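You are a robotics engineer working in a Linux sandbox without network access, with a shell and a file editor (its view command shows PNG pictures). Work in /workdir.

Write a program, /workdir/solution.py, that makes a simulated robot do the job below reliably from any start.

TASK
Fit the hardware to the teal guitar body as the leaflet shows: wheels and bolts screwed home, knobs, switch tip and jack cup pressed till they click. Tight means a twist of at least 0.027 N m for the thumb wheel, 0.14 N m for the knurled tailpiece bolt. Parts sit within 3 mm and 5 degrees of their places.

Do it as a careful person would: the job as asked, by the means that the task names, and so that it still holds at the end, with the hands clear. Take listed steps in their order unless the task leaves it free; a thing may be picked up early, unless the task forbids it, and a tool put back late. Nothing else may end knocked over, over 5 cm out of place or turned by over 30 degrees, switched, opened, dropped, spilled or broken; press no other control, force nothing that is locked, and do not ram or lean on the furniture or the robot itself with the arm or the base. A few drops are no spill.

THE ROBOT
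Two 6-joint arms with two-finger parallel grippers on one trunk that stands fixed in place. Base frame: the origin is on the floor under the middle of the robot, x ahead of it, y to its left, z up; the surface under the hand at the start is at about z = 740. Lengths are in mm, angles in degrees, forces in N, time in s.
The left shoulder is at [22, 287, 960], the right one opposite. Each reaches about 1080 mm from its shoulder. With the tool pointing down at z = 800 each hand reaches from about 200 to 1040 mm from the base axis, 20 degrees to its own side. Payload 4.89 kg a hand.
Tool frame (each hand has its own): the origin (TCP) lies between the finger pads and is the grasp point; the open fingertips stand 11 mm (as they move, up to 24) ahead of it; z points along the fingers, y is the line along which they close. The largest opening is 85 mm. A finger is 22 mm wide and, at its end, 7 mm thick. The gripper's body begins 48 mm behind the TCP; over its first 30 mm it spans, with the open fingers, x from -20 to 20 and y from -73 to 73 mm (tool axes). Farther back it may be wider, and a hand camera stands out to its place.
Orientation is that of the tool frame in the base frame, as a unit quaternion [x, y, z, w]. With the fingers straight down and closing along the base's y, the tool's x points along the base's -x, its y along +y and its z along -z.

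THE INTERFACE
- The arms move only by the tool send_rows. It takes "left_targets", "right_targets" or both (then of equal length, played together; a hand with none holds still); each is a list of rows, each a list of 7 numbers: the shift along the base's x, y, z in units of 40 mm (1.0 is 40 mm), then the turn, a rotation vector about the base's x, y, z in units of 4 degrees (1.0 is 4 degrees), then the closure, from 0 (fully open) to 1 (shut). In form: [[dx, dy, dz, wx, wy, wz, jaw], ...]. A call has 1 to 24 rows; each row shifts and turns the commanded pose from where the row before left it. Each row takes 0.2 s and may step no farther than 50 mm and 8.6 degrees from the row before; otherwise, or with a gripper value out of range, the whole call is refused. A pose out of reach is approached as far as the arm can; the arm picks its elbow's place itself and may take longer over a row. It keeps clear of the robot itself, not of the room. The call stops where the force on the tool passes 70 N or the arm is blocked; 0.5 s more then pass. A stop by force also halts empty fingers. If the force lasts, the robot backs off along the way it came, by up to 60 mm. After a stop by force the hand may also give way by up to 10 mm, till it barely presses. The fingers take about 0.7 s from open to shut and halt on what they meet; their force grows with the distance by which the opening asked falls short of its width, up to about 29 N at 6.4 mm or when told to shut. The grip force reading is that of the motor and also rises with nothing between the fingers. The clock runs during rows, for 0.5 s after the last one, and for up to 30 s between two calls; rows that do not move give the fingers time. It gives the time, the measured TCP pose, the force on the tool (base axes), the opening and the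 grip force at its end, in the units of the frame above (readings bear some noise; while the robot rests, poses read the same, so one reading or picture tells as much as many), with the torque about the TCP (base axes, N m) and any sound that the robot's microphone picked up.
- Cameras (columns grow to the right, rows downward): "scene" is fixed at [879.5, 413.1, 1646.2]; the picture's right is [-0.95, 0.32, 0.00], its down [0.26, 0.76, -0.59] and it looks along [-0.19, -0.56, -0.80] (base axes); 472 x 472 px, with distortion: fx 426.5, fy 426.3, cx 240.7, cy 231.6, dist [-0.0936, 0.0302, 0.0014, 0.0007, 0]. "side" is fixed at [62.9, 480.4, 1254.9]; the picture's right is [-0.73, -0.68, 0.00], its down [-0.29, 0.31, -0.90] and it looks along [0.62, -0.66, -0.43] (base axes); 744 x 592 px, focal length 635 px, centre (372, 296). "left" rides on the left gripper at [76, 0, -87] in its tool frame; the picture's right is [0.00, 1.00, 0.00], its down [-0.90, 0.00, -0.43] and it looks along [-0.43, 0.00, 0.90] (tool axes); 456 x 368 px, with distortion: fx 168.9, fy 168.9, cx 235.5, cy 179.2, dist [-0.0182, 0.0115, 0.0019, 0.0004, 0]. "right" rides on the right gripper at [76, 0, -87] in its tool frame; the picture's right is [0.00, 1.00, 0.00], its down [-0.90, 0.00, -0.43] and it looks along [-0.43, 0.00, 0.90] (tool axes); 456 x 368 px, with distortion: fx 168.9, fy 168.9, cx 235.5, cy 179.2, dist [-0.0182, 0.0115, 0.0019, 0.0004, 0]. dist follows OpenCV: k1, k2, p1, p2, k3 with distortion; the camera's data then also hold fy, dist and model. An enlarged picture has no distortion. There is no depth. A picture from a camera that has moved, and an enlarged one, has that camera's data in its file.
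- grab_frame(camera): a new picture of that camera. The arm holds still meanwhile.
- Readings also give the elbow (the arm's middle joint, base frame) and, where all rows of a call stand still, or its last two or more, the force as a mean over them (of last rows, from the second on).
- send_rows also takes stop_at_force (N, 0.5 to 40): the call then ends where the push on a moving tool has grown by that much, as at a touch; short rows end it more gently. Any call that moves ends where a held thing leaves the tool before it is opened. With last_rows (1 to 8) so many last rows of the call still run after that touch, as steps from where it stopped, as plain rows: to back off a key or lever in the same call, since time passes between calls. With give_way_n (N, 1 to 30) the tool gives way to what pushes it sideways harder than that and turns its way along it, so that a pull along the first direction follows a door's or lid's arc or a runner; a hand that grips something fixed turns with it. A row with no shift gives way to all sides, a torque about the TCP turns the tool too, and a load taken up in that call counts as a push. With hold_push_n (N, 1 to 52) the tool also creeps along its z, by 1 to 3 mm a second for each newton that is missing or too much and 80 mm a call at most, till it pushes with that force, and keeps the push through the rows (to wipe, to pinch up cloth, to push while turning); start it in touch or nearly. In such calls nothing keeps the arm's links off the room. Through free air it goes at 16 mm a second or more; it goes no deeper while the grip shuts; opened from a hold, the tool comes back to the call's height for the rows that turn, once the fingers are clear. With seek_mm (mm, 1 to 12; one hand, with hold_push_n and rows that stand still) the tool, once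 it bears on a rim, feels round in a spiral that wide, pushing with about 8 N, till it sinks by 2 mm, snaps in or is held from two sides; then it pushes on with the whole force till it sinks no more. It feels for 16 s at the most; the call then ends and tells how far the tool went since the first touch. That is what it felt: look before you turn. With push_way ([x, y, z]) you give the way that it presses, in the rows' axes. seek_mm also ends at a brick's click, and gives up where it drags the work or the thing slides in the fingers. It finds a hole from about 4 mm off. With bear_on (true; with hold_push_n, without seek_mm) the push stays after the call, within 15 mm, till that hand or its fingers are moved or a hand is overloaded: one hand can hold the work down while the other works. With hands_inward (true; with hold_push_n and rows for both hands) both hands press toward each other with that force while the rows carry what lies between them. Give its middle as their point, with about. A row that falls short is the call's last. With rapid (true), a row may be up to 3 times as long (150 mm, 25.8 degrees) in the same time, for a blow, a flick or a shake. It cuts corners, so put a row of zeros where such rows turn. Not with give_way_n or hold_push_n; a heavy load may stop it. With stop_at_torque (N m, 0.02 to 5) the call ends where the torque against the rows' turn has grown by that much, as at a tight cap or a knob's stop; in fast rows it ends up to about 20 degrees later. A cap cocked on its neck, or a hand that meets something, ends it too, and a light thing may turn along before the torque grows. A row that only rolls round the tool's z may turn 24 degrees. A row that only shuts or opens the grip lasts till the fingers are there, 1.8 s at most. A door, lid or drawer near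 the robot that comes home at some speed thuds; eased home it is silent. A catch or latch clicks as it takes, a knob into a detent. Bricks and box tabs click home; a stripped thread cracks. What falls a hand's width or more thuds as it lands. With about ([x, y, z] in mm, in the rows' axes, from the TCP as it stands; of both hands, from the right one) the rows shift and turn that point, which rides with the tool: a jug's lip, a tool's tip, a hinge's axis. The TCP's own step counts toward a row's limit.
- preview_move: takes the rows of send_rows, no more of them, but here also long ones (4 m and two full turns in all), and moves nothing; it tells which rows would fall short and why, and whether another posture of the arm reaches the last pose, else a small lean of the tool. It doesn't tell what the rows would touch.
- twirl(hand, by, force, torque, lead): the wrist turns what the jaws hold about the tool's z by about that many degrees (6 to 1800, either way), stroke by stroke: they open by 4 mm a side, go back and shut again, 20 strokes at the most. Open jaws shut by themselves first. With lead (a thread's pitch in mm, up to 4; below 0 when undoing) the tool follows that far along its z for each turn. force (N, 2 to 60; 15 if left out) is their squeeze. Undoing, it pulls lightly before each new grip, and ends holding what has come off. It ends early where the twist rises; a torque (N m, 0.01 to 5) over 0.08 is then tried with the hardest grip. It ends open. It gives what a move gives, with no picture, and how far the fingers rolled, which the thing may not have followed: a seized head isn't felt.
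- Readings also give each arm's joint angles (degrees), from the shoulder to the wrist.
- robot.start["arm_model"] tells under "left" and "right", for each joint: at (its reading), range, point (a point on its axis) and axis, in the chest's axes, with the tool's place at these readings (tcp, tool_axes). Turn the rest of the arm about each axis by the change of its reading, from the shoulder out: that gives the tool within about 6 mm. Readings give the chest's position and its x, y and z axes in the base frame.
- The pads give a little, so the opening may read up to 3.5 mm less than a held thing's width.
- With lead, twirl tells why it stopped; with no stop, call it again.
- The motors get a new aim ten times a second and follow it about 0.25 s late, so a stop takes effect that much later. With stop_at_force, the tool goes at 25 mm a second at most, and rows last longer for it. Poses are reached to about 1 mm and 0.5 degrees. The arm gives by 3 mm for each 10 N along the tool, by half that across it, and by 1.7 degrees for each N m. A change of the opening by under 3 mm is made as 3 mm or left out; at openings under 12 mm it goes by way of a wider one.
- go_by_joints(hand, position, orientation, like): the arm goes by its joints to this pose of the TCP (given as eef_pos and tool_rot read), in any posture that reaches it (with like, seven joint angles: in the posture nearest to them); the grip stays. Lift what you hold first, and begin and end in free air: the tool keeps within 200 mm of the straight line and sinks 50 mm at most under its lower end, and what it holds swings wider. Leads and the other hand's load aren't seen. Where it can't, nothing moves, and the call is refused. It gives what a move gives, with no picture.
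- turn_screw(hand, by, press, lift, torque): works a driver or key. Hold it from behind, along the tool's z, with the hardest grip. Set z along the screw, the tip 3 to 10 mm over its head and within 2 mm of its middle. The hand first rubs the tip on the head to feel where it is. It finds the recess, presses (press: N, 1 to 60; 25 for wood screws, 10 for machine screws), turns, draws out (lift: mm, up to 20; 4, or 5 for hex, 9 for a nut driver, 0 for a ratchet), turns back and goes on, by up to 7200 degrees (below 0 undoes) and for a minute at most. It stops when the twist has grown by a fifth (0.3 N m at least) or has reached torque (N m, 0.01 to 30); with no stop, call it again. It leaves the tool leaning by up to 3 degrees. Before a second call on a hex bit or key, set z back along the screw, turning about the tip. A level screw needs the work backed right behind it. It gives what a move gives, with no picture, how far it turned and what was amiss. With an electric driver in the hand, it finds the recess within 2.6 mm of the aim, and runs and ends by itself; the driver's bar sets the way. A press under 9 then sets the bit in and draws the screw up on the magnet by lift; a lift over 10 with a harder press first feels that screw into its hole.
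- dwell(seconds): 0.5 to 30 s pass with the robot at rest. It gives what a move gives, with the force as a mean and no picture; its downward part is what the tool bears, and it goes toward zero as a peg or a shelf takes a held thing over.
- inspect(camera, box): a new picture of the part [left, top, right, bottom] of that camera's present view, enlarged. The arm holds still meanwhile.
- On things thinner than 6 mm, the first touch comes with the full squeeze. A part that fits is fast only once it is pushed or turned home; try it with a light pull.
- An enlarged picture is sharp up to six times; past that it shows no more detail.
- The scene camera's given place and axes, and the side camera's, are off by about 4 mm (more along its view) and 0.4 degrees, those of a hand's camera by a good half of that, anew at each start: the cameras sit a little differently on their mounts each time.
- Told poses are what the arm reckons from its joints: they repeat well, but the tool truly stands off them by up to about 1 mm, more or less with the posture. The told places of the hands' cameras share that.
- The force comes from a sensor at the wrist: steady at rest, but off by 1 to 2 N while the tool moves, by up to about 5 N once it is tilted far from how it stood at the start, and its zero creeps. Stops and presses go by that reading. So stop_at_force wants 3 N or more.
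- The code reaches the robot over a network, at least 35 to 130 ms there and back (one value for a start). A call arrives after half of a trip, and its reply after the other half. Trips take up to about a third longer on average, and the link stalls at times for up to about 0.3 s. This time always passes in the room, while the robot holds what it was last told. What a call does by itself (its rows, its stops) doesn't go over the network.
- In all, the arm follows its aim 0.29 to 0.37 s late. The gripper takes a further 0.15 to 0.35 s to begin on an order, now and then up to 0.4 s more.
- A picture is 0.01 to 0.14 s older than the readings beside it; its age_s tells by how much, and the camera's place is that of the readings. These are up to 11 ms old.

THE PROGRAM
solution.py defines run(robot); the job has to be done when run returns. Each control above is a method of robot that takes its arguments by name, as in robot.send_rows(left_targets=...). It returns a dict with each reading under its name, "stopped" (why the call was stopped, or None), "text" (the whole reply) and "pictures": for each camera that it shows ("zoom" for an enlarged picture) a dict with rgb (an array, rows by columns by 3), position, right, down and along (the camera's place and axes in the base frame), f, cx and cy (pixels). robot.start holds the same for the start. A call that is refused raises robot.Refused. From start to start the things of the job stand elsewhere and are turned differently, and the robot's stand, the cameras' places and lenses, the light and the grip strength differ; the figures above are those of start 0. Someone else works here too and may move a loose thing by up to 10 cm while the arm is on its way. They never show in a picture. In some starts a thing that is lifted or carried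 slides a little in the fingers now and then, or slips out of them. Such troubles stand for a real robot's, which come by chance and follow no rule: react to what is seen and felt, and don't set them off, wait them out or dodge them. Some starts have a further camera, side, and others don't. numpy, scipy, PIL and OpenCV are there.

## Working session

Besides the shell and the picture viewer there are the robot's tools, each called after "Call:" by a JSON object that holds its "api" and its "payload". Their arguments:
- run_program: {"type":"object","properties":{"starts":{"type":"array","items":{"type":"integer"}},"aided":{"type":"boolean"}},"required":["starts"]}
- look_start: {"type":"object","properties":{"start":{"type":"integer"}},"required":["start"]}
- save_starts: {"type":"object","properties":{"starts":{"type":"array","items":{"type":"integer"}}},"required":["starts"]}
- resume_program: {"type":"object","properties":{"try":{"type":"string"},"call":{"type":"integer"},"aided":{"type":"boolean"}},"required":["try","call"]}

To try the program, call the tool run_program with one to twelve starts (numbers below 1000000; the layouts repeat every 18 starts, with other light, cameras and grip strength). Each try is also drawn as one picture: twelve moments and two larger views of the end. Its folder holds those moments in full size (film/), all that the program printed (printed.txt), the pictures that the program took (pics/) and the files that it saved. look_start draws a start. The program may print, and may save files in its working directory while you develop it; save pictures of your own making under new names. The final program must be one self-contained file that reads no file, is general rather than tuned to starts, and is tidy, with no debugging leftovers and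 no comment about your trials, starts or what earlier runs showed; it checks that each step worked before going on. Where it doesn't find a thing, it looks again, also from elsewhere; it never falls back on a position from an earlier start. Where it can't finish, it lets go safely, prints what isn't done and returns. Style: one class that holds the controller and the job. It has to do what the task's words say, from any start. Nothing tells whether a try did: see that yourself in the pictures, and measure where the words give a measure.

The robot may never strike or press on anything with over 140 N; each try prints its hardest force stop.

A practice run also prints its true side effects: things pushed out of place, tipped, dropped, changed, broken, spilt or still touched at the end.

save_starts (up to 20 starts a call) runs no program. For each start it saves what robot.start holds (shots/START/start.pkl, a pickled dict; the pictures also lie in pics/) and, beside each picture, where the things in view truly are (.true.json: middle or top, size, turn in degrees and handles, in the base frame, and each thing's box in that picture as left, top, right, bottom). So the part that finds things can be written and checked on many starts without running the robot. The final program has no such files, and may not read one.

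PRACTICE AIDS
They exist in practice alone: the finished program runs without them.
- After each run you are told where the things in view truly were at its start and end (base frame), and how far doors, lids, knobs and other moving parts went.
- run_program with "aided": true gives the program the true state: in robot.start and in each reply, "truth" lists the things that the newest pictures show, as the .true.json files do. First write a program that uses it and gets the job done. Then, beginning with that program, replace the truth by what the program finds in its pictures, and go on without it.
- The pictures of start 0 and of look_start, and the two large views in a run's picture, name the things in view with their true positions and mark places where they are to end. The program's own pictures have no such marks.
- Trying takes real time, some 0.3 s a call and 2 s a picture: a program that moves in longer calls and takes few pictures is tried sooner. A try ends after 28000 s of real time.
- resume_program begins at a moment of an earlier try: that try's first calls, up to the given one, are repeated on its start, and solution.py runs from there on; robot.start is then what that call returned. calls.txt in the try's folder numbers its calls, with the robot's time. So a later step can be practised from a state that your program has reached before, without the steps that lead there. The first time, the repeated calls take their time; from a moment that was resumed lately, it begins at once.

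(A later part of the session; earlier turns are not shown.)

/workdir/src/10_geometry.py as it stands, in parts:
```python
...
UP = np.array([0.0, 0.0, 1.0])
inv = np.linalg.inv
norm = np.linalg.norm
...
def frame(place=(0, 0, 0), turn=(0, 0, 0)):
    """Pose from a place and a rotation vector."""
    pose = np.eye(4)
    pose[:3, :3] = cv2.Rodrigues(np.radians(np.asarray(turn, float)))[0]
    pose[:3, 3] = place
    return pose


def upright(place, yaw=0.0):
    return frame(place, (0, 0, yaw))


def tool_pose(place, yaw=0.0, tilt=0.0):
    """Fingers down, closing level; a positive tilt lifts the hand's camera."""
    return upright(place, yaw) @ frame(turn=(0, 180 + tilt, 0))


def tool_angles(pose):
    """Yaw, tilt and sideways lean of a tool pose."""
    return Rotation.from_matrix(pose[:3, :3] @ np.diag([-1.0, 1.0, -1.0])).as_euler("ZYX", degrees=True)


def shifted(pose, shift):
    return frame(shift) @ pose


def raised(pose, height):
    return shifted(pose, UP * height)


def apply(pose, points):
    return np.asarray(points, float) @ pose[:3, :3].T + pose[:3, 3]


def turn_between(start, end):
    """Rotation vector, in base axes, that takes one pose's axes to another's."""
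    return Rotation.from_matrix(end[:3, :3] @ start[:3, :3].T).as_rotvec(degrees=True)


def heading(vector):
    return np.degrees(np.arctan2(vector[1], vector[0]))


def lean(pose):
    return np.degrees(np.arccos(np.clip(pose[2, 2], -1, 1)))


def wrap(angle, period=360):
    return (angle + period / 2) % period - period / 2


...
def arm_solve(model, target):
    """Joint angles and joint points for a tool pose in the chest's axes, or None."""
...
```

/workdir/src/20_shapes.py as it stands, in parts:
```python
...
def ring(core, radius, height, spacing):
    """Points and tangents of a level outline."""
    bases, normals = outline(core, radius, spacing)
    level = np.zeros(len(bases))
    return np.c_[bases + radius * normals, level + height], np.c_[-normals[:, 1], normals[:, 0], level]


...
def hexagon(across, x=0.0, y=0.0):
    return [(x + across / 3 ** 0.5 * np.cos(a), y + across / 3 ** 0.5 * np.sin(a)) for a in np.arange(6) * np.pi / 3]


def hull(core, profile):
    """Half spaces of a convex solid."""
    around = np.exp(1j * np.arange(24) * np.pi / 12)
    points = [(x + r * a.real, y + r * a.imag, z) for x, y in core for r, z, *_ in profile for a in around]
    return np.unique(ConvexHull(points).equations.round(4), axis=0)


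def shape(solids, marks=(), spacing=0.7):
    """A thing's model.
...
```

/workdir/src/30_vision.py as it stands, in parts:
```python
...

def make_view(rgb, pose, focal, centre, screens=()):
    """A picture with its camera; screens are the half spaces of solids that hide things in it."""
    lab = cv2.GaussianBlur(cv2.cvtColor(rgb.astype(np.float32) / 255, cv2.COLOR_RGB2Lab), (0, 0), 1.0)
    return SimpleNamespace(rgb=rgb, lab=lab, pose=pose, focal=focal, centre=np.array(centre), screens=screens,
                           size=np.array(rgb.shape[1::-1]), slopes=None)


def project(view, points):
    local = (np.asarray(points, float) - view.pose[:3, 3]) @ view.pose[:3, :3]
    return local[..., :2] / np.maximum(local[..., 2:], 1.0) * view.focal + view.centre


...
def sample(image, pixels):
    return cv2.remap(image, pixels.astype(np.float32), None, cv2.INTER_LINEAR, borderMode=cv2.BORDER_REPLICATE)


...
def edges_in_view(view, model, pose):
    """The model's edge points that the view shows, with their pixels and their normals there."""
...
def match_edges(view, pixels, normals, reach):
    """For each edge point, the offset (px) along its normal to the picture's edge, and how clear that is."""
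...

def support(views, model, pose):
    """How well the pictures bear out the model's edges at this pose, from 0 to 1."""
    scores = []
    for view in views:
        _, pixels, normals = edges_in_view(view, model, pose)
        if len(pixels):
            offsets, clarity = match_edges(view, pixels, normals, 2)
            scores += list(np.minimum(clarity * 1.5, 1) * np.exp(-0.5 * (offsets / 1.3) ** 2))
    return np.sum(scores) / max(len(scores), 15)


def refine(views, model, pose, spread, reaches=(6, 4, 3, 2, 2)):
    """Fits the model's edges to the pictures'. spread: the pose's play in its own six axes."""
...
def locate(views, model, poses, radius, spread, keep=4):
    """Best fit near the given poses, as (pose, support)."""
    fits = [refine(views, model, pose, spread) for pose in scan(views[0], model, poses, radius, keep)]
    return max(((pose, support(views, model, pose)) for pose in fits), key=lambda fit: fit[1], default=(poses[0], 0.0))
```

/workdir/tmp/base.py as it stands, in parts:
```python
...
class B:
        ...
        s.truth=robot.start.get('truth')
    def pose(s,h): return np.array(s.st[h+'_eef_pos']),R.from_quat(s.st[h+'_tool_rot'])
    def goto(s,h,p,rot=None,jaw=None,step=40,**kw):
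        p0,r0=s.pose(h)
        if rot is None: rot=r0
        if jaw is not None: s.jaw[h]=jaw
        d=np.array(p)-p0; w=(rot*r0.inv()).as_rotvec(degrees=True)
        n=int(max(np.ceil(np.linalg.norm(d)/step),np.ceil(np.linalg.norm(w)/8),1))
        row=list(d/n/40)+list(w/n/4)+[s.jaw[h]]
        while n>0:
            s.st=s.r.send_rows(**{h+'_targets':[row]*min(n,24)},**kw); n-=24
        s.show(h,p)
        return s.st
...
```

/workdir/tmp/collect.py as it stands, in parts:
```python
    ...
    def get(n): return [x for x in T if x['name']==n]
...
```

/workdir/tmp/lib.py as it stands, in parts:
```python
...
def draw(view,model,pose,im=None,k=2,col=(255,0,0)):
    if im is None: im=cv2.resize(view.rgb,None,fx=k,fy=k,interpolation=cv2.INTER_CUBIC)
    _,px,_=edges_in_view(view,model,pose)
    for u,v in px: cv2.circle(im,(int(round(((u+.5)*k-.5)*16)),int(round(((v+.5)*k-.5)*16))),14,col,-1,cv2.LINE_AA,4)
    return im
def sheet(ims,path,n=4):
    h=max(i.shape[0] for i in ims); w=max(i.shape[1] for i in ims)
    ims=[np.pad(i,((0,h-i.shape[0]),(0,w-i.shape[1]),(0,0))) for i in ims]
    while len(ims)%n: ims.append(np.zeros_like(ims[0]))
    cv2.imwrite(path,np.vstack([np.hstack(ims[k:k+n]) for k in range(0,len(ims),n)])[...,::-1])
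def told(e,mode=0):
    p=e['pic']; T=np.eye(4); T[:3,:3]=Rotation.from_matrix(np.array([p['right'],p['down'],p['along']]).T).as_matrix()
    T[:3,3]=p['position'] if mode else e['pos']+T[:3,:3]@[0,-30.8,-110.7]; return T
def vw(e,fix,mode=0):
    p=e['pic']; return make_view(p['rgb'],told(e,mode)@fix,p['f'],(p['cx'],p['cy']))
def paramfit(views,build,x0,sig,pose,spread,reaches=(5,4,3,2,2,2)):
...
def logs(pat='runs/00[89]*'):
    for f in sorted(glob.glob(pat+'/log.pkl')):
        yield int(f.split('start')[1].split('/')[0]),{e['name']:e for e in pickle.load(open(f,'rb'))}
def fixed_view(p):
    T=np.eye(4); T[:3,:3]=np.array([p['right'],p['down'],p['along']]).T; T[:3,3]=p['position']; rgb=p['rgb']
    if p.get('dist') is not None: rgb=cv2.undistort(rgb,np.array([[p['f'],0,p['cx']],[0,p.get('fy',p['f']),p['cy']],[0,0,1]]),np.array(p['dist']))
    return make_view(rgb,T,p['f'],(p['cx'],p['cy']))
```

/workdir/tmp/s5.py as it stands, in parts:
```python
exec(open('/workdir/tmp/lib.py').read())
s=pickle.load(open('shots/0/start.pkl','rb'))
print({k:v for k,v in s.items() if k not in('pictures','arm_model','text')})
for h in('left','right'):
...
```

```bash
cd /workdir; cat > src/25_models.py <<'EOF'


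def placed(planes, pose):
    """Half spaces of a solid that stands at this pose."""
    normals = planes[:, :3] @ pose[:3, :3].T
    return np.c_[normals, planes[:, 3] - normals @ pose[:3, 3]]


def hardware(name, solids, marks=(), spacing=0.7, long=False, **facts):
    model = shape(solids, marks, spacing)
    vars(model).update(facts, name=name, long=long, height=model.points[:, 2].max(),
                       radius=norm(model.points[:, :2], axis=1).max())
    return model


def fingertip(opening):
    """How far the fingertips stand ahead of the TCP."""
    return np.interp(opening, (9, 25, 42, 64, 85), (24, 23.4, 21.7, 17.5, 10.5))


def grid(*axes):
    return np.stack(np.meshgrid(*axes), axis=-1).reshape(-1, len(axes))


def hand_points(width, opening):
    """Points of a hand whose fingers close from an opening to a width, in the tool frame."""
    tip = fingertip(width)
    half = np.vstack([
        grid(np.linspace(-11, 11, 9), np.linspace(width / 2 + 0.5, opening / 2 + 7, 5), tip - np.r_[0, 4, 9, 16, 25]),
        grid((-18, 0, 18), opening / 2 + np.r_[0, 10, 22], [tip - 35]),
        grid((-25, 0, 25), (0, 25, 50, 75), [-43]),
        grid((-70, -40, 45), (0, 40), (-72, -140, -210)),
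        grid((60, 85, 110), (0, 20), (-70, -100, -130))])
    return np.vstack([half, half * (1, -1, 1)])


def finger_hulls(opening):
    """Half spaces of the two fingers and the palm, in the tool frame."""
    tip = fingertip(opening)
    pads = [hull(box(11, 3.7, 0, side * (opening / 2 + 3.7)), [(0.1, tip - 38), (0.1, tip)]) for side in (-1, 1)]
    links = [hull(box(18, 12, 0, side * (opening / 2 + 13)), [(0.1, -60), (0.1, tip - 36)]) for side in (-1, 1)]
    return pads + links + [hull(box(22, 73), [(0.1, -80), (0.1, -45)])]


# ---------------------------------------------------------------- the job

# The fingers close on a part's width between the heights floor and hold. Over its site, the part's
# foot is first guided at the height entry, is let go at the height release and ends at the height seat.
PICKUP = hardware("pickup", [(box(38.5, 13.5), [(4, 0, 1), (4, 25.5, 0), (3.3, 27.3, 0), (1.5, 28, 0)])],
                  [(dot(x), 2.3, 28) for x in np.arange(-25, 26, 10)], 1.5, long=True,
                  width=35, floor=15, hold=25, entry=0, release=-13, seat=-17)
WHEEL = hardware("thumb wheel", [(dot(), [(9.9, 0, 1), (9.9, 4.5, 0), (9.5, 5, 1)])], [(dot(), 2.3, 5)],
                 width=20, floor=0.8, hold=4.5, entry=21, release=5, seat=0)
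BRIDGE = hardware("bridge", [(bar(37.5), [(6.5, 0, 1), (6.5, 9.3, 1)]), (box(30, 2), [(0.3, 9.3, 0), (0.3, 13, 1)])],
                  [(dot(x), 2.5, 9.3) for x in (-37, 37)], 1.0, long=True,
                  width=13, floor=1.5, hold=9, entry=21, release=5, seat=5)
TAILPIECE = hardware("tailpiece", [(bar(42), [(9, 0, 1), (9, 13, 1)])], [(dot(x), 4.5, 13) for x in (-41, 41)], 1.0,
                     long=True, width=18, floor=2, hold=12, entry=0, release=0, seat=0)
BOLT = hardware("bolt", [(dot(), [(3.95, 0, 1), (3.95, 22.8, 0)]), (dot(), [(9.95, 22.8, 1), (9.95, 30, 0), (9.2, 31, 1)])],
                width=20, floor=23.8, hold=30, entry=13, release=-5, seat=-10)
KNOB = hardware("knob", [(dot(), [(12.5, 0, 1), (12.5, 1.5, 0)]), (dot(), [(11.8, 1.5, 0), (11.4, 14.5, 0), (10.5, 16, 1)])],
                width=23.5, floor=4, hold=14, entry=14, release=3, seat=3)
RING = hardware("switch ring", [(dot(), [(17.5, 0, 1), (17.5, 2, 1)])], [(dot(), 6.3, 2)],
                width=35, floor=-2, hold=2, entry=7, release=3, seat=0)
TIP = hardware("switch tip", [(dot(), [(4.85, 0, 1), (6, 10.5, 0), (6, 15.8, 1), (3.9, 18, 0)])], [(dot(), 1.9, 0)], 0.5,
               width=12, floor=7, hold=14, entry=22, release=10, seat=10)
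CUP = hardware("jack cup", [(dot(), [(9.15, 0, 1), (9.15, 15, 0)]), (dot(), [(14, 15, 1), (14, 17.4, 0), (13.45, 18, 1)])],
               [(dot(), 3.2, 22)], width=28, floor=13, hold=17.5, entry=0, release=-12, seat=-15)

# The body's frame lies on its top face, midway between the tailpiece holes; the neck is toward -y.
BODY_HEIGHT = 45
BODY_OUTLINE = [(116, -320), (99, -322), (54, -294), (-32, -298), (-50, -269), (-117, -267), (-131, -235), (-110, -129),
                (-121, -98), (-156, -39), (-165, 10), (-150, 68), (-103, 105), (-25, 126), (62, 121), (119, 97), (148, 69),
                (164, 15), (149, -54), (122, -103), (114, -140), (143, -239), (144, -267)]
CAVITIES, POSTS, HOLES = [(0, -88), (0, -184)], [(-37, -46), (37, -46)], [(-41, 0), (41, 0)]
ORANGE_POTS, BLACK_POTS = [(-98, -66), (-125, -21)], [(-85, 12), (-112, 57)]
SWITCH, JACK = (83, -246), (-45, 82)

CAVITY = shape([], [(box(38.65, 13.65), 4.35, 0)], 1.0)
POST = shape([(dot(), [(2, 0, 1), (2, 20.1, 0), (1.1, 21, 1)])], spacing=0.4)
POT = shape([(hexagon(12), [(0, 0, 0), (0, 3, 1)]), (dot(), [(3, 3, 0), (3, 13.2, 1), (2.2, 14, 1)])], spacing=0.4)
LEVER = shape([(dot(), [(6, 0, 1), (6, 6.15, 0), (5.15, 7, 1)]), (dot(), [(1.75, 7, 0), (1.75, 21.5, 0), (1.25, 22, 1)])],
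              spacing=0.4)
HOLE_PAIR = shape([], [(dot(*hole), 4.3, 0) for hole in HOLES], 0.5)
JACK_HOLE = shape([], [(dot(), 9.5, 0)])
POST_PAIR = shape([(dot(x), [(2, 6, 0), (2, 20.1, 0), (1.1, 21, 1)]) for x in (-37, 37)]
                  + [(dot(x), [(9.9, 0, 1), (9.9, 4.5, 0), (9.5, 5, 1)]) for x in (-37, 37)], spacing=0.6)
BODY = shape([], [(box(38.65, 13.65, *at), 4.35, 0) for at in CAVITIES] + [(dot(*at), 4.3, 0) for at in HOLES]
             + [(dot(*JACK), 9.5, 0)], 1.5)
STUDS = [(at, POST) for at in POSTS] + [(at, POT) for at in ORANGE_POTS + BLACK_POTS] + [(SWITCH, LEVER)]

COLOUR_WEIGHT = np.array([1.0, 1.5, 1.5])
EDGE_NOISE, EDGE_CLEAR = 0.5, 2.0
EOF
cat > src/40_motion.py <<'EOF'


# ---------------------------------------------------------------- the robot

HANDS = ("right", "left")
TABLE = 740.0
MAP_CORNER, MAP_SIZE = np.array([-200, -1200]), (2400, 1700)
LIFT, CRUISE = 50, 890


class Trouble(Exception):
    """A step that did not work."""


def leg(start, end, stride=48):
    """Poses of an eased move, a row apart; the wrist never turns through its back."""
    first, last = tool_angles(start), tool_angles(end)
    rows = max(norm(end[:3, 3] - start[:3, 3]) / stride, norm(last - first) / 8.2)
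    steps = np.linspace(0, 1, int(1.35 * rows) + 2)[1:]
    poses = []
    for share in 0.4 * steps + 0.3 * (1 - np.cos(np.pi * steps)):
        yaw, tilt, side = first + share * (last - first)
        poses.append(upright(start[:3, 3] + share * (end - start)[:3, 3], yaw) @ frame(turn=(0, tilt, 0))
                     @ frame(turn=(side, 0, 0)) @ frame(turn=(0, 180, 0)))
    return poses


def cells(points):
    return np.clip(np.round(np.asarray(points)[..., :2] - MAP_CORNER), 0, np.subtract(MAP_SIZE[::-1], 1)).astype(np.int32)


def ground(terrain, points):
    at = cells(points)
    return terrain[at[..., 1], at[..., 0]]


class Fitter:
    """The controller and the job."""

    def __init__(self, robot):
        self.robot, self.state = robot, robot.start
        self.closure = dict.fromkeys(HANDS, 0.0)
        self.mount = {hand: inv(self.pose(hand)) @ camera_pose(robot.start["pictures"][hand]) for hand in HANDS}
        self.mount_error = dict.fromkeys(HANDS, frame())
        self.body = self.tray = self.leaflet = None
        self.table_end = -np.inf
        self.loose, self.fitted = [], []
        self.hand, self.held = None, None
        self.clicked = False
        self.solved = {}

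    # ---- moving

    def pose(self, hand):
        pose = frame(self.state[hand + "_eef_pos"])
        pose[:3, :3] = Rotation.from_quat(self.state[hand + "_tool_rot"]).as_matrix()
        return pose

    def note(self, reply):
        self.state = reply
        self.clicked |= "click" in reply["text"]
        return reply["stopped"]

    def follow(self, hand, poses, still=0, **options):
        """Takes the tool through poses that lie a row apart; tells why it was stopped, if it was."""
        poses = [self.pose(hand)] + poses
        rows = [[*(b - a)[:3, 3] / 40, *turn_between(a, b) / 4] for a, b in zip(poses, poses[1:])] + [[0] * 6] * still
        for k in range(0, len(rows), 24):
            targets = [[float(value) for value in row] + [self.closure[hand]] for row in rows[k:k + 24]]
            stopped = self.note(self.robot.send_rows(**{hand + "_targets": targets}, **options))
            if stopped:
                return stopped
        return None

    def move(self, hand, target, stride=48, still=0, **options):
        return self.follow(hand, leg(self.pose(hand), target, stride), still, **options)

    def rise(self, hand, height, stride=25):
        return self.move(hand, raised(self.pose(hand), height), stride)

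    def sink(self, hand, height, step, force):
        """Lowers the TCP straight to a height; tells whether it met something on the way."""
        start = self.pose(hand)
        drop = start[2, 3] - height
        depths = np.linspace(0, drop, int(abs(drop) / step) + 2)[1:]
        return bool(self.follow(hand, [raised(start, -depth) for depth in depths], stop_at_force=force))

    def settle(self, hand, target, tolerance=0.2):
        """Moves until the tool reads as the target."""
        for _ in range(4):
            self.move(hand, target, 20, still=2)
            if norm((self.pose(hand) - target)[:2, 3]) < tolerance and norm(turn_between(self.pose(hand), target)) < 0.3:
                break

    def set_jaws(self, hand, opening):
        self.closure[hand] = float(np.clip(1 - opening / 85, 0, 1))
        self.follow(hand, [], still=3)
        return self.state[hand + "_width"]

    # ---- keeping clear

    def terrain(self, without=None):
        """Map, in cells of 1 mm, of the height of all that stands on the table."""
        columns = []
        if self.body is not None:
            columns.append((apply(self.body, np.c_[BODY_OUTLINE, np.zeros(len(BODY_OUTLINE))]), self.body[2, 3]))
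            things = [(self.body @ frame((*at, 0)), model) for at, model in STUDS]
            things += [(part.pose, part.model) for part in self.loose + self.fitted if part is not without]
            for pose, model in things:
                for core, profile in model.solids:
                    points = apply(pose, np.vstack([ring(core, r + 1, z, 3)[0] for r, z, _ in profile]))
                    columns.append((points[ConvexHull(points[:, :2]).vertices], points[:, 2].max()))
        terrain = np.full(MAP_SIZE, TABLE, np.float32)
        for corners, top in sorted(columns + self.furniture(), key=lambda column: column[1]):
            cv2.fillPoly(terrain, [cells(corners)], float(top))
        return terrain

    def furniture(self):
        """Outlines and heights of the tray, the leaflet and the walls."""
        def column(pose, core, top):
            return apply(pose, [(x, y, 0) for x, y in core]), top

        columns = []
        if self.tray is not None:
            columns.append(column(self.tray, box(108.5, 51), self.tray[2, 3]))
            columns += [column(self.tray, hexagon(2 * r + 2, *at), self.tray[2, 3] + top) for at, r, top in TRAY_PEGS]
        if self.leaflet is not None:
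            columns += [column(self.leaflet, box(110 - x / 2, 222, 110 + x / 2), TABLE + 30 + 1.73 * (x + 15))
                        for x in range(-15, 150, 10)]
            columns.append(column(upright(self.leaflet[:3, 3]), box(300, 1000, 510), 2000))
        if np.isfinite(self.table_end):
            columns.append(column(frame(), box(2000, 300, 0, self.table_end - 315), 2000))
        return columns

    def reaches(self, hand, pose):
        """Whether the arm gets there, well inside its limits and clear of the wall at the table's end."""
        key = hand, pose.round(2).tobytes()
        if key not in self.solved:
            self.solved[key] = arm_solve(self.robot.start["arm_model"][hand], shifted(pose, -np.array(self.state["chest position"])))
        if self.solved[key] is None:
            return False
        angles, points = self.solved[key]
        return (angles[3] > 18 and abs(angles[6]) < 168 and 25 < abs(angles[5]) < 155
                and points[3:, 1].min() > self.table_end + 68)

    def route(self, hand, target):
        """A clear way for the hand and what it holds, or None."""
        start, terrain = self.pose(hand), self.terrain(self.held)
        points = hand_points(self.state[hand + "_width"], self.state[hand + "_width"] + 10)
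        if self.held:
            points = np.vstack([points, apply(self.held.in_hand, self.held.model.points[::5])])

        def at(pose, x, y, z):
            return shifted(pose, (x, y, z) - pose[:3, 3])

        def high(pose):
            return raised(pose, max(CRUISE - pose[2, 3], 0))

        ways = [[target], [high(start), target], [high(target), target], [high(start), high(target), target]]
        hubs = [apply(self.body, (x, y, 0)) for x, y in ((0, -90), (-60, 0), (-100, 150))] if self.body is not None else []
        for x, y, _ in hubs:
            turn = [at(start, x, y, high(start)[2, 3]), at(target, x, y, high(target)[2, 3])]
            ways += [turn + [target], [high(start)] + turn + [high(target), target]]
        for way in ways:
            legs = list(zip([start] + way, way))
            swept = np.vstack([apply(pose, points) for ends in legs for pose in leg(*ends, 12)])
            poses = [pose for ends in legs for pose in leg(*ends)]
            if (swept[:, 2] > ground(terrain, swept) + 10).all() and all(self.reaches(hand, pose) for pose in poses[1:]):
                return poses
        return None

    def travel(self, hand, target):
        """Brings a hand to a pose in free air, after the other one has made room."""
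        if hand != self.hand:
            self.park(HANDS[1 - HANDS.index(hand)])
            self.hand = hand
        poses = self.route(hand, target)
        if poses is None:
            raise Trouble("no clear way")
        if self.follow(hand, poses, still=2):
            raise Trouble("the arm was stopped")

    def park(self, hand):
        y = 420 if hand == "left" else max(-480, self.table_end + 220)
        home = tool_pose((480 if hand == "left" else 400, y, 1060))
        if norm((home - self.pose(hand))[:3, 3]) > 20:
            self.follow(hand, self.route(hand, home) or leg(self.pose(hand), raised(self.pose(hand), 100)))

    # ---- looking

    def look(self, hand, point, half):
        """Enlarged picture of a point and at least half (mm) round it."""
        lens, tool = self.robot.start["pictures"][hand], self.pose(hand)
        local = apply(inv(tool @ self.mount[hand] @ self.mount_error[hand]), point)
        size = np.array(lens["rgb"].shape[1::-1])
        extent = np.minimum(max(half * lens["f"] / local[2], size[1] / 12) * size / size[1], size / 2)
        middle = np.clip(local[:2] / local[2] * lens["f"] + (lens["cx"], lens["cy"]), extent, size - extent)
        picture = self.robot.inspect(camera=hand, box=[float(v) for v in np.r_[middle - extent, middle + extent]])
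        picture = picture["pictures"]["zoom"]
        camera = camera_pose(picture)
        camera[:3, 3] = tool[:3, 3] - camera[:3, :3] @ inv(self.mount[hand])[:3, 3]
        screens = [placed(planes, tool) for planes in finger_hulls(self.state[hand + "_width"])]
        return make_view(picture, camera @ self.mount_error[hand], screens)

    def viewpoint(self, point, distance, yaw, tilt=0, slant=15):
        """Tool pose whose camera sees a point from a distance, slant degrees off the tool's z."""
        pose = tool_pose(point, yaw, tilt)
        ray = np.array([-np.sin(np.radians(slant)), 0, np.cos(np.radians(slant))])
        return pose @ frame(-ray * distance - self.mount["right"][:3, 3])

    def calibrate(self, hand):
        """Finds how the hand's camera really sits by seeing the tailpiece holes from several sides."""
        sightings = []
        for yaws, tilt in (((0, 20, -20), 0), ((80, 60, 40), 0), ((-80, -60, -40), 0), ((0, -30, -60), -30)):
            poses = [self.viewpoint(self.body[:3, 3], 165, yaw, tilt + more, 22) for more in (0, -15, -25) for yaw in yaws]
            pose = next((pose for pose in poses if self.reaches(hand, pose)), None)
            if pose is not None:
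                self.travel(hand, pose)
                view = self.look(hand, self.body[:3, 3], 56)
                found, score = locate([view], HOLE_PAIR, [self.body], 10, (5, 5, 4, 0, 0, 2))
                if score > 0.5:
                    sightings.append((view, *traced(view, HOLE_PAIR, found)))
        if len(sightings) < 3:
            raise Trouble("the tailpiece holes are not to be seen")

        def misfit(x):
            errors = [x[:6] / (2, 2, 3, 0.2, 0.2, 0.2), [x[8] / 0.5]]
            for view, points, pixels, normals in sightings:
                moved = SimpleNamespace(**{**vars(view), "pose": view.pose @ frame(x[:3], x[3:6])})
                errors.append(((project(moved, apply(self.body @ upright(x[6:9], x[9]), points)) - pixels) * normals).sum(axis=1))
            return np.concatenate(errors)

        x = least_squares(misfit, np.zeros(10), loss="soft_l1").x
        self.mount_error[hand] = self.mount_error[hand] @ frame(x[:3], x[3:6])
        self.body = self.body @ upright((*x[6:8], 0), x[9])
        self.debug("calibrate", hand, len(sightings), x, np.std(misfit(x)))
EOF
python - <<'EOF'
import re
p='/workdir/src/30_vision.py'; s=open(p).read()
s=s.replace('''def make_view(rgb, pose, focal, centre, screens=()):
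    """A picture with its camera; screens are the half spaces of solids that hide things in it."""
    lab = cv2.GaussianBlur(cv2.cvtColor(rgb.astype(np.float32) / 255, cv2.COLOR_RGB2Lab), (0, 0), 1.0)
    return SimpleNamespace(rgb=rgb, lab=lab, pose=pose, focal=focal, centre=np.array(centre), screens=screens,
                           size=np.array(rgb.shape[1::-1]), slopes=None)
''','''def camera_pose(picture):
    pose = frame(picture["position"])
    pose[:3, :3] = Rotation.from_matrix(np.transpose([picture[axis] for axis in ("right", "down", "along")])).as_matrix()
    return pose


def make_view(picture, pose, screens=()):
    """A picture with its camera; screens are the half spaces of solids that hide things in it."""
    rgb, focal, centre = picture["rgb"], picture["f"], np.array([picture["cx"], picture["cy"]])
    if picture.get("dist") is not None:
        rgb = cv2.undistort(rgb, np.array([[focal, 0, centre[0]], [0, focal, centre[1]], [0, 0, 1]]), np.array(picture["dist"]))
    lab = cv2.GaussianBlur(cv2.cvtColor(rgb.astype(np.float32) / 255, cv2.COLOR_RGB2Lab), (0, 0), 1.0)
    return SimpleNamespace(rgb=rgb, lab=lab, pose=pose, focal=focal, centre=centre, screens=list(screens),
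                           size=np.array(rgb.shape[1::-1]), slopes=None)
''')
s=s.replace('''def support(views''','''def traced(view, model, pose):
    """The model's edge points, the pixels where they show, and the normals there, weighted by clarity."""
    points, pixels, normals = edges_in_view(view, model, pose)
    offsets, clarity = match_edges(view, pixels, normals, 2)
    return points, pixels + normals * offsets[:, None], normals * clarity[:, None]


def support(views''')
open(p,'w').write(s)
p='/workdir/tmp/lib.py'; s=open(p).read()
s=s.replace("return make_view(p['rgb'],told(e,mode)@fix,p['f'],(p['cx'],p['cy']))","return make_view(p,told(e,mode)@fix)")
s=s[:s.index('def fixed_view')]+"def fixed_view(p): return make_view(p,camera_pose(p))\n"
open(p,'w').write(s)
EOF
cat > tmp/s6.py <<'EOF'
exec(open('/workdir/tmp/lib.py').read())
ims=[]
for s,L in logs():
    if s in(22,28):
        bx,by=L['start']['b']; v=vw(L['tray'],np.eye(4))
        pose,sc=locate([v],CUP,[frame([bx+75,by+292.5,748])],10,[5,5,5,0,0,0]); v.pose[:3,3]-=pose[:3,3]-[bx+75,by+292.5,748]
        g=np.stack(np.meshgrid(np.arange(-125,125,.25)+bx+52.5,np.arange(-62.5,62.5,.25)+by+317.5,[756.]),-1)[:,:,0]
        im=sample(v.rgb,project(v,g)); im[:,::100]=255; im[50::100]=255; im[250]=(255,0,0); im[:,500]=(255,0,0); ims.append(im)
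sheet(ims,'tmp/a.png',2)
EOF
python tmp/s6.py
```

```text
(no output)
```

View /workdir/tmp/a.png

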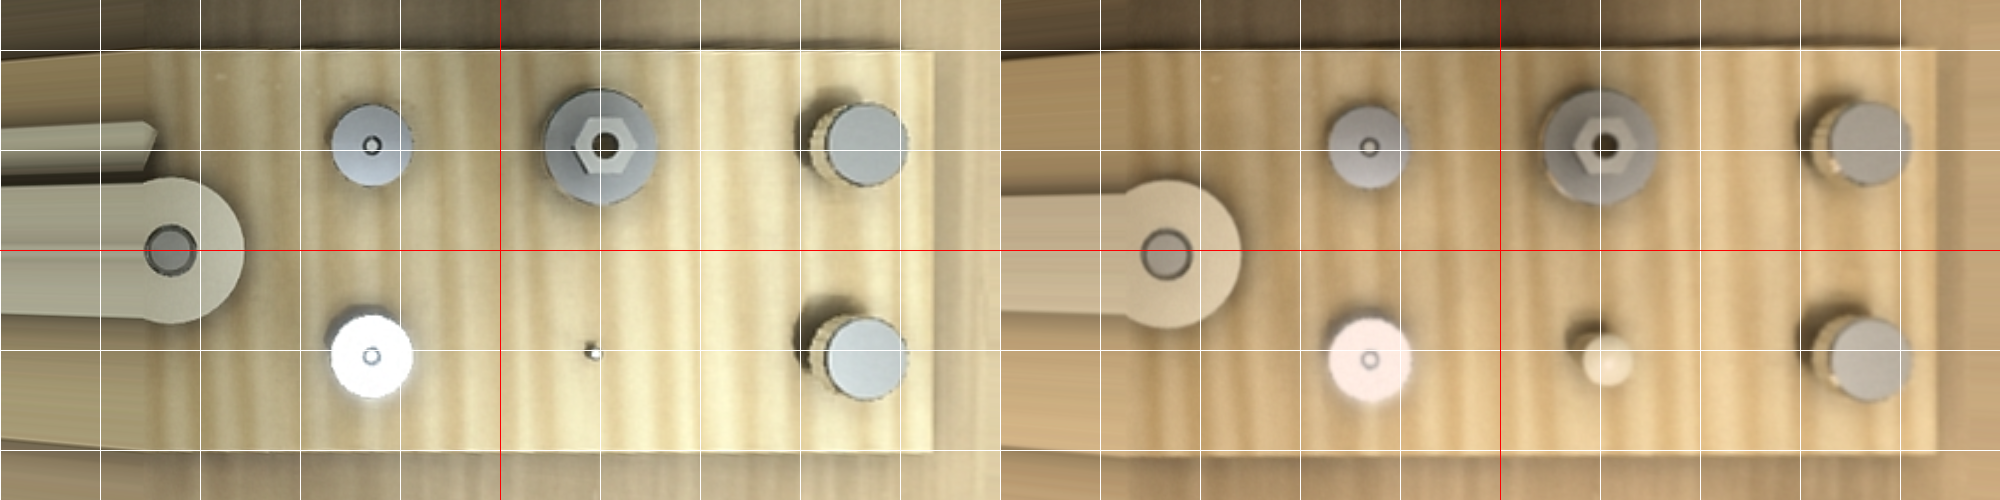

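```bash
cd /workdir; python - <<'EOF'
p='/workdir/src/25_models.py'; s=open(p).read()
s=s.replace('''COLOUR_WEIGHT =''','''SPARE_PLACES = [(45, 62), (10, 72), (100, -10), (-20, -135)]

# The tray's frame lies in the middle of its top face. A peg is (place, radius, height).
TRAY_HEIGHT = 16
TRAY_PEGS = [((-80.5, 0), 8, 8), ((-80.5, 0), 6, 15), ((22.5, 25), 2, 10)] + [
    ((-32.5, y), r, top) for y in (-25, 25) for r, top in ((5, 8), (2, 16))]

COLOUR_WEIGHT =''')
open(p,'w').write(s)
EOF
cat > src/50_handling.py <<'EOF'

    # ---- planning

    def grasps(self, part):
        """Ways to take a part as (cost, tool pose, skew), the plainest first."""
        model, slope = part.model, lean(part.pose)
        point = apply(part.pose, (0, 0, model.hold))
        if slope > 10:
            turns = [(heading(part.pose[:3, 2]) + flip, 0) for flip in (0, 180)]
        elif model.long:
            turns = [(heading(part.pose[:3, 0]) + flip + skew, abs(skew)) for flip in (0, 180) for skew in range(-45, 46, 15)]
        else:
            turns = [(yaw, 0) for yaw in range(-150, 151, 15)]
        room = model.hold - model.floor if slope < 45 else model.width / 2 - 1
        found = []
        for (yaw, skew), tilt in itertools.product(turns, range(-45, 56, 5)):
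            sine, cosine = np.sin(np.radians(tilt)), np.cos(np.radians(tilt))
            edge = min(11, 0.5 * room / max(abs(sine), 1e-3))
            depth = (room - edge * abs(sine)) / cosine
            tool = tool_pose(point, wrap(yaw), tilt) @ frame((np.sign(tilt) * (11 - edge), 0, depth - fingertip(model.width)))
            slant = 180 - lean(inv(part.pose) @ tool)
            if slant < 46 and abs(wrap(yaw)) < 165:
                found.append((0.6 * abs(tilt) + slant + 3 * skew + 0.06 * abs(wrap(yaw)), tool, skew))
        return sorted(found, key=lambda grasp: grasp[0])

    def room_for(self, terrain, tool, width, opening):
        points = apply(tool, hand_points(width, opening))
        return (points[:, 2] > ground(terrain, points) + 0.3).all()

    def delivery(self, hand, terrain, model, in_hand, site, height, any_way):
        """Tool pose that stands a held part upright at a site, or None."""
        turns = range(0, 360, 15) if any_way else (0, 180)
        tools = [site @ upright(UP * height, turn) @ inv(in_hand) for turn in turns]
        for tool in sorted(tools, key=lambda tool: abs(tool_angles(tool)[0])):
            if (abs(tool_angles(tool)[0]) < 165 and self.room_for(terrain, tool, model.width, model.width + 6)
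                    and self.reaches(hand, tool) and self.reaches(hand, raised(tool, LIFT + 10))):
                return tool
        return None

    def plan(self, part, site):
        """Hand, grasp and opening for a part, and a spare place where it can't go straight to its site."""
        model, terrain = part.model, self.terrain(part)
        options = []
        for (cost, tool, skew), hand, (gap, extra) in itertools.product(self.grasps(part), HANDS, ((14, 0), (6, 12))):
            cost += extra + 4 * (hand != self.hand) + 8 * (hand != self.planned)
            if not skew and lean(part.pose) < 10 and lean(inv(part.pose) @ tool) > 180 - 21:
                options.append((cost, hand, tool, skew, gap, None))
            options += [(cost + 40 + k, hand, tool, skew, gap, self.body @ frame((*at, 0))) for k, at in enumerate(SPARE_PLACES)]
        for _, hand, tool, skew, gap, spare in sorted(options, key=lambda option: option[0]):
            opening = min(model.width / np.cos(np.radians(skew)) + 22 * np.tan(np.radians(skew)) + gap, 85)
            if not (self.room_for(terrain, tool, model.width, opening) and self.reaches(hand, tool)
                    and self.reaches(hand, raised(tool, LIFT))):
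                continue
            in_hand = inv(tool) @ facing(part.pose, tool)
            if spare is None:
                goal = self.delivery(hand, terrain, model, in_hand, site, model.release, not model.long)
            elif norm((spare - part.pose)[:2, 3]) < 15 or not self.vacant(terrain, spare, model.radius):
                continue
            else:
                goal = self.delivery(hand, terrain, model, in_hand, spare, 0, True)
            if goal is not None:
                return SimpleNamespace(hand=hand, tool=tool, opening=opening, spare=spare)
        raise Trouble("no way to take it")

    def vacant(self, terrain, site, radius):
        around = grid(*[np.linspace(-radius, radius, 31)] * 2, [0])
        return (abs(ground(terrain, apply(site, around[norm(around, axis=1) <= radius])) - site[2, 3]) < 1).all()

    # ---- handling

    def sight(self, hand, part):
        """Looks at a loose part from close by and corrects its pose; tells whether it is there."""
        model = part.model
        view = self.look(hand, apply(part.pose, UP * model.height / 2), model.radius + 16)
        spread = (3, 3, 0.7, 0, 0, 4 * model.long) if lean(part.pose) < 10 else (3, 3, 3, 6, 6, 0)
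        pose, score = locate([view], model, [part.pose], 14, spread)
        self.debug("sight", model.name, (pose - part.pose)[:3, 3], score, view=view, fits=[(model, pose)])
        if score > 0.35:
            part.pose = pose
        return score > 0.35

    def take(self, part, site):
        """Picks a part up; gives the plan that was followed."""
        self.planned = self.hand
        for _ in range(3):
            plan, expected = self.plan(part, site), part.pose
            hand = self.planned = plan.hand
            self.debug("plan", hand, tool_angles(plan.tool), plan.tool[:3, 3], plan.opening, plan.spare is not None)
            self.closure[hand] = 1 - plan.opening / 85
            self.travel(hand, raised(plan.tool, LIFT))
            if not self.sight(hand, part):
                raise Trouble("it is no longer there")
            tool = shifted(plan.tool, (part.pose - expected)[:3, 3])
            if part.model.long:
                tool = part.pose @ inv(expected) @ plan.tool
            if lean(part.pose) < 10 and self.room_for(self.terrain(part), tool, part.model.width, plan.opening):
                break
            if norm((part.pose - expected)[:3, 3]) < 1.5:
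                break
        self.move(hand, raised(tool, 18), 25)
        self.settle(hand, raised(tool, 12), 0.5)
        if self.sink(hand, tool[2, 3], 3, 5):
            self.rise(hand, 1)
        tool = self.pose(hand)
        width = self.set_jaws(hand, 0)
        if not -4.5 < width - part.model.width < (12 if part.model.long else 2):
            self.set_jaws(hand, plan.opening)
            self.rise(hand, LIFT)
            raise Trouble("the fingers did not close on it")
        part.in_hand = inv(tool) @ facing(part.pose, tool)
        part.in_hand[1, 3] = 0
        self.held = part
        self.rise(hand, LIFT + 2, 15)
        return plan

    def check_hold(self):
        """Measures how the held part sits between the fingers."""
        part, hand = self.held, self.hand
        model, tool = part.model, self.pose(hand)
        if self.state[hand + "_width"] < model.width - 5:
            raise Trouble("it slipped out of the fingers")
        expected = tool @ part.in_hand
        view = self.look(hand, apply(expected, UP * model.height * 0.7), model.radius * 0.8 + 4)
        pose, score = locate([view], model, [expected], 5, (2, 1, 0.7, 1, 2, 2 * model.long))
        free = refine([view], model, pose, (5, 5, 5, 5, 5, 3 * model.long), (3, 2, 2, 2))
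        self.debug("hold", model.name, (inv(expected) @ pose)[:3, 3], turn_between(np.eye(4), inv(expected) @ pose), score,
                   "free", (inv(expected) @ free)[:3, 3], turn_between(np.eye(4), inv(expected) @ free), view=view, fits=[(model, pose)])
        part.in_hand = inv(tool) @ pose

    def sight_site(self, site, feature):
        """Pose of a site, from a close look at the feature that stands there."""
        hand, long = self.hand, np.ptp(feature.points[:, 0]) > 50
        view = self.look(hand, site[:3, 3] + UP * feature.points[:, 2].mean(), 50 if long else 15)
        if self.held:
            view.screens += [placed(planes, self.pose(hand) @ self.held.in_hand) for planes in self.held.model.hulls]
        pose, score = locate([view], feature, [site], 5, (3, 3, 0.5, 0, 0, 1 * long))
        free = refine([view], feature, pose, (5, 5, 5, 0, 0, 1 * long), (3, 2, 2, 2))
        self.debug("site", (pose - site)[:3, 3], turn_between(site, pose)[2], score, "free", (free - site)[:3, 3], view=view, fits=[(feature, pose)])
        if score < 0.35:
            raise Trouble("its site is not to be seen")
        return pose

    def aligned(self, goal, site, height, any_way):
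        """The tool pose next to goal that has the held part upright on the site's axis."""
        part = goal @ self.held.in_hand
        turn = heading((inv(site) @ part)[:3, 0])
        return site @ upright(UP * height, turn if any_way else 180 * round(turn / 180)) @ inv(self.held.in_hand)

    def bring(self, site, feature):
        """Carries the held part over its site; gives the tool pose at which its foot is at the entry."""
        part, hand = self.held, self.hand
        model = part.model
        goal = self.delivery(hand, self.terrain(part), model, part.in_hand, site, model.release, not model.long)
        if goal is None:
            raise Trouble("its site is out of reach")
        aside = np.cross(goal[:3, 1], UP) * (0 if model.long else 12) + goal[:3, 1] * (model.width / 2 + 32) * model.long
        hover = raised(goal, max(model.entry + 18, 40) - model.release)
        self.travel(hand, next(pose for pose in (shifted(hover, aside), shifted(hover, -aside), hover) if self.reaches(hand, pose)))
        self.check_hold()
        site = self.sight_site(site, feature)
        entry = self.aligned(goal, site, model.entry, not model.long)
        self.move(hand, raised(entry, max(12, 32 - model.entry)), 25)
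        self.settle(hand, raised(entry, 3))
        return entry, site

    def let_go(self):
        part, hand = self.held, self.hand
        part.pose = self.pose(hand) @ part.in_hand
        self.set_jaws(hand, part.model.width + 6)
        self.held = None

    def set_down(self, spare):
        """Stands the held part on a spare place, to be taken anew."""
        part, hand = self.held, self.hand
        self.check_hold()
        goal = self.delivery(hand, self.terrain(part), part.model, part.in_hand, spare, 0, True)
        if goal is None:
            raise Trouble("the spare place is out of reach")
        self.travel(hand, raised(goal, 40))
        self.move(hand, raised(goal, 6), 20)
        self.sink(hand, goal[2, 3] - 0.5, 1.2, 3)
        self.let_go()
        part.pose = upright((*part.pose[:2, 3], spare[2, 3]), heading(part.pose[:3, 0]))
        self.rise(hand, LIFT)

    def fetch(self, part, site):
        for _ in range(3):
            plan = self.take(part, site)
            if plan.spare is None:
                return
            self.set_down(plan.spare)
        raise Trouble("no good hold on it")
EOF
cat >> src/10_geometry.py <<'EOF'


def facing(part, tool):
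    """The part's pose, turned about its own axis so that the fingers close along its y."""
    across = part[:3, :3].T @ tool[:3, 1]
    return part @ upright((0, 0, 0), heading(across) - 90)
EOF
cat > tmp/dev.py <<'EOF'


import pickle, time
np.set_printoptions(suppress=True, linewidth=220, precision=2)


class Spy:
    def __init__(s, robot):
        s.r = robot; s.start = robot.start; s.Refused = robot.Refused; s.f = open('log.txt', 'w'); s.n = 0; s.truth = robot.start.get('truth')

    def __getattr__(s, name):
        def call(**kw):
            r = getattr(s.r, name)(**kw); s.n += 1
            if r.get('truth'): s.truth = r['truth']
            if 'time' in r and name != 'grab_frame':
                h = kw.get('hand') or ('left' if 'left_targets' in kw else 'right')
                rows = kw.get(h + '_targets'); o = {k: v for k, v in kw.items() if 'targets' not in k and k != 'hand'}
                P = frame(r[h + '_eef_pos']); P[:3, :3] = Rotation.from_quat(r[h + '_tool_rot']).as_matrix()
                extra = [l for l in r['text'].split('\n') if l.strip() and not l.startswith(('left_', 'right_', 'chest', 'time', 'truth'))]
                print(f"  #{s.n} t{r['time']:.0f} {h[0]} {name if not rows else len(rows)} {o or ''} {r[h+'_eef_pos']} {tool_angles(P).round(1).tolist()} F{r[h+'_force']} Tz{r[h+'_torque'][2]} w{r[h+'_width']} g{r[h+'_grasp_force']} {' | '.join(extra)}", file=s.f, flush=True)
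            return r
        return call


class Dev(Fitter):
    def __init__(s, robot):
        s.shots = []
        Fitter.__init__(s, Spy(robot))

    def debug(s, *a, view=None, fits=()):
        tag = ''
        if view is not None:
            tag = f'[{len(s.shots)}]'
            s.shots.append(dict(name=' '.join(x for x in a[:2] if isinstance(x, str)), rgb=view.rgb, pose=view.pose, focal=view.focal, centre=view.centre, screens=view.screens, n=s.robot.n,
                                fits=[([k for k, v in globals().items() if v is m][0], p) for m, p in fits], truth=s.robot.truth, tool=s.pose(s.hand) if s.hand else None))
        print(tag, *[round(x, 2) if isinstance(x, float) else x for x in a], file=s.robot.f, flush=True)

    def dump(s):
        pickle.dump(s.shots, open('shots.pkl', 'wb'))

    def from_truth(s):
        T = s.robot.start['truth']
        get = lambda n: [x for x in T if x['name'] == n]
        if get('teal guitar body'): bx, by = get('teal guitar body')[0]['centre'][:2]
        else:
            t = get('jack cup')[0]['centre']; bx, by = t[0] - 75, t[1] - 292.5
        s.body = frame((bx, by + 98.7, 785)); s.tray = frame((bx + 52.5, by + 317.5, 756)); s.table_end = by - 405
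        s.leaflet = frame((bx + 225, by + 40, 740))
        names = {'cream pickup': PICKUP, 'six-saddle bridge': BRIDGE, 'tailpiece': TAILPIECE, 'cream switch ring': RING, 'thumb wheel': WHEEL, 'knurled tailpiece bolt': BOLT,
                 'orange ribbed knob': KNOB, 'black ribbed knob': KNOB, 'cream switch tip': TIP, 'jack cup': CUP}
        for t in T:
            if t['name'] in names:
                m = names[t['name']]
                pose = upright((*t['centre'][:2], t['foot_top_z'][0]), t['yaw'] + 90)
                if t['tilt'] > 45: pose = upright(t['centre'], t['yaw'] - 99) @ frame(turn=(0, 84, 0)) @ frame((0, 0, -9))
                s.loose.append(SimpleNamespace(model=m, pose=pose, colour=t['name'].split()[0]))
EOF
cat > tmp/exp1.py <<'EOF'


def experiment(s):
    s.from_truth()
    s.calibrate('left'); s.calibrate('right')
    def pick(m, colour=None): return next(p for p in s.loose if p.model is m and colour in (None, p.colour))
    def done(p, site, z):
        s.loose = [q for q in s.loose if q is not p]; p.pose = site @ frame((0, 0, z)); s.fitted.append(p)
    def peek(site, half=25):
        s.rise(s.hand, 45); s.follow(s.hand, [], 2); s.debug('peek', view=s.look(s.hand, site[:3, 3] + UP * 5, half))
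    def foot(): return (s.pose(s.hand) @ s.held.in_hand)[2, 3] - 785
    def probe(to, step=1.0, force=6):
        z = s.pose(s.hand)[2, 3] - foot() + to
        s.debug('probe', s.sink(s.hand, z, step, force), 'foot', foot())
    for at in CAVITIES:
        p = pick(PICKUP); site = s.body @ frame((*at, 0)); s.fetch(p, site); e, site = s.bring(site, CAVITY)
        probe(-4); probe(-13); s.let_go(); s.rise(s.hand, 25); s.set_jaws(s.hand, 0)
        s.move(s.hand, tool_pose(site[:3, 3] + UP * 48, tool_angles(s.pose(s.hand))[0]))
        s.debug('top', s.sink(s.hand, 785 + 24, 1, 4), s.pose(s.hand)[2, 3] - 24 - 785); peek(site, 50); done(p, site, -17)
    for at in POSTS:
        p = pick(WHEEL); site = s.body @ frame((*at, 0)); s.fetch(p, site); e, site = s.bring(site, POST)
        probe(17); probe(1, 1, 4)
        for k in range(2):
            s.note(s.robot.twirl(hand=s.hand, by=1800, force=15, torque=0.045, lead=0.7))
            if 'twist' in s.state['text']: break
        s.held = None; s.closure[s.hand] = 1 - s.state[s.hand + '_width'] / 85; peek(site); done(p, site, 0)


def run(robot):
    s = Dev(robot)
    try:
        experiment(s)
    finally:
        s.dump()
EOF
cat src/*.py tmp/dev.py tmp/exp1.py > solution.py; python -c "import solution"
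cat > tmp/shots.py <<'EOF'
exec(open('/workdir/tmp/lib.py').read())
def load(d): return pickle.load(open(glob.glob(f'runs/{d}*/shots.pkl')[0],'rb'))
def view_of(e): return make_view(dict(rgb=e['rgb'],f=e['focal'],cx=e['centre'][0],cy=e['centre'][1]),e['pose'],e['screens'])
if __name__=='__main__':
    S=load(sys.argv[1]); n=int(sys.argv[2]); k=float(sys.argv[3]); ids=[]
    for a in sys.argv[4:] or ['0-999']:
        if a[0].isdigit(): b=a.split('-'); ids+=[i for i in range(int(b[0]),int(b[-1])+1) if i<len(S)]
        else: ids+=[i for i,e in enumerate(S) if a in e['name']]
    ims=[]
    for i in ids:
        e=S[i]; v=view_of(e); im=cv2.resize(v.rgb,None,fx=k,fy=k,interpolation=cv2.INTER_CUBIC)
        for m,p in e['fits']: draw(v,globals()[m],p,im,k)
        cv2.putText(im,f"{i} {e['name']}",(3,14),0,.5,(255,255,0),1); ims.append(im)
    sheet(ims,'tmp/a.png',n)
EOF
```

```text
(no output)
```

Call:
{"api": "run_program", "payload": {"starts": [28], "aided": true}}

```text
start 28: the program ran to its end; ended at 394 s after 158 calls; force stops 0; side effects: none; picture: runs/010_start28/film.png
truly, at the start (base frame, mm): cream pickup middle [744.0, -494.0, 754.0], turned -126.0 degrees; cream pickup middle [850.0, -497.0, 754.0], turned 167.0 degrees; six-saddle bridge middle [590.0, -465.0, 746.0], turned 123.0 degrees; tailpiece middle [609.0, -539.0, 746.0], turned -79.0 degrees; cream switch ring middle [682.0, 145.0, 765.0], turned -90.0 degrees; thumb wheel middle [730.0, 170.0, 766.0], turned -90.0 degrees; knurled tailpiece bolt middle [845.0, 170.0, 758.0], turned -90.0 degrees; orange ribbed knob middle [610.0, 162.0, 748.0], turned -13.0 degrees; black ribbed knob middle [517.0, 27.0, 748.0], turned -92.0 degrees; thumb wheel middle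 [730.0, 120.0, 766.0], turned -90.0 degrees; knurled tailpiece bolt middle [845.0, 120.0, 758.0], turned -90.0 degrees; orange ribbed knob middle [595.0, 103.0, 748.0], turned -1.0 degrees; black ribbed knob middle [853.0, 232.0, 748.0], turned -18.0 degrees; cream switch tip middle [785.0, 170.0, 765.0], turned -90.0 degrees; jack cup middle [785.0, 120.0, 759.0], turned -90.0 degrees; black lead middle [719.0, 316.0, 743.0]
truly, at the end (base frame, mm): cream pickup middle [707.0, -157.0, 783.0], turned -90.0 degrees; cream pickup middle [706.0, -252.0, 783.0], turned 90.0 degrees; six-saddle bridge middle [590.0, -465.0, 746.0], turned 123.0 degrees; tailpiece middle [609.0, -539.0, 746.0], turned -79.0 degrees; cream switch ring middle [682.0, 145.0, 765.0], turned -90.0 degrees; thumb wheel middle [664.0, -128.0, 787.0], turned 173.0 degrees; knurled tailpiece bolt middle [845.0, 170.0, 758.0], turned -90.0 degrees; orange ribbed knob middle [610.0, 162.0, 748.0], turned -13.0 degrees; black ribbed knob middle [517.0, 27.0, 748.0], turned -92.0 degrees; thumb wheel middle [744.0, -114.0, 791.0], turned 126.0 degrees; knurled tailpiece bolt middle [845.0, 120.0, 758.0], turned -90.0 degrees; orange ribbed knob middle [595.0, 103.0, 748.0], turned -1.0 degrees; black ribbed knob middle [853.0, 232.0, 748.0], turned -18.0 degrees; cream switch tip middle [785.0, 170.0, 765.0], turned -90.0 degrees; jack cup middle [785.0, 120.0, 759.0], turned -90.0 degrees; teal guitar body middle [706.0, -167.0, 775.0], turned -90.0 degrees
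```

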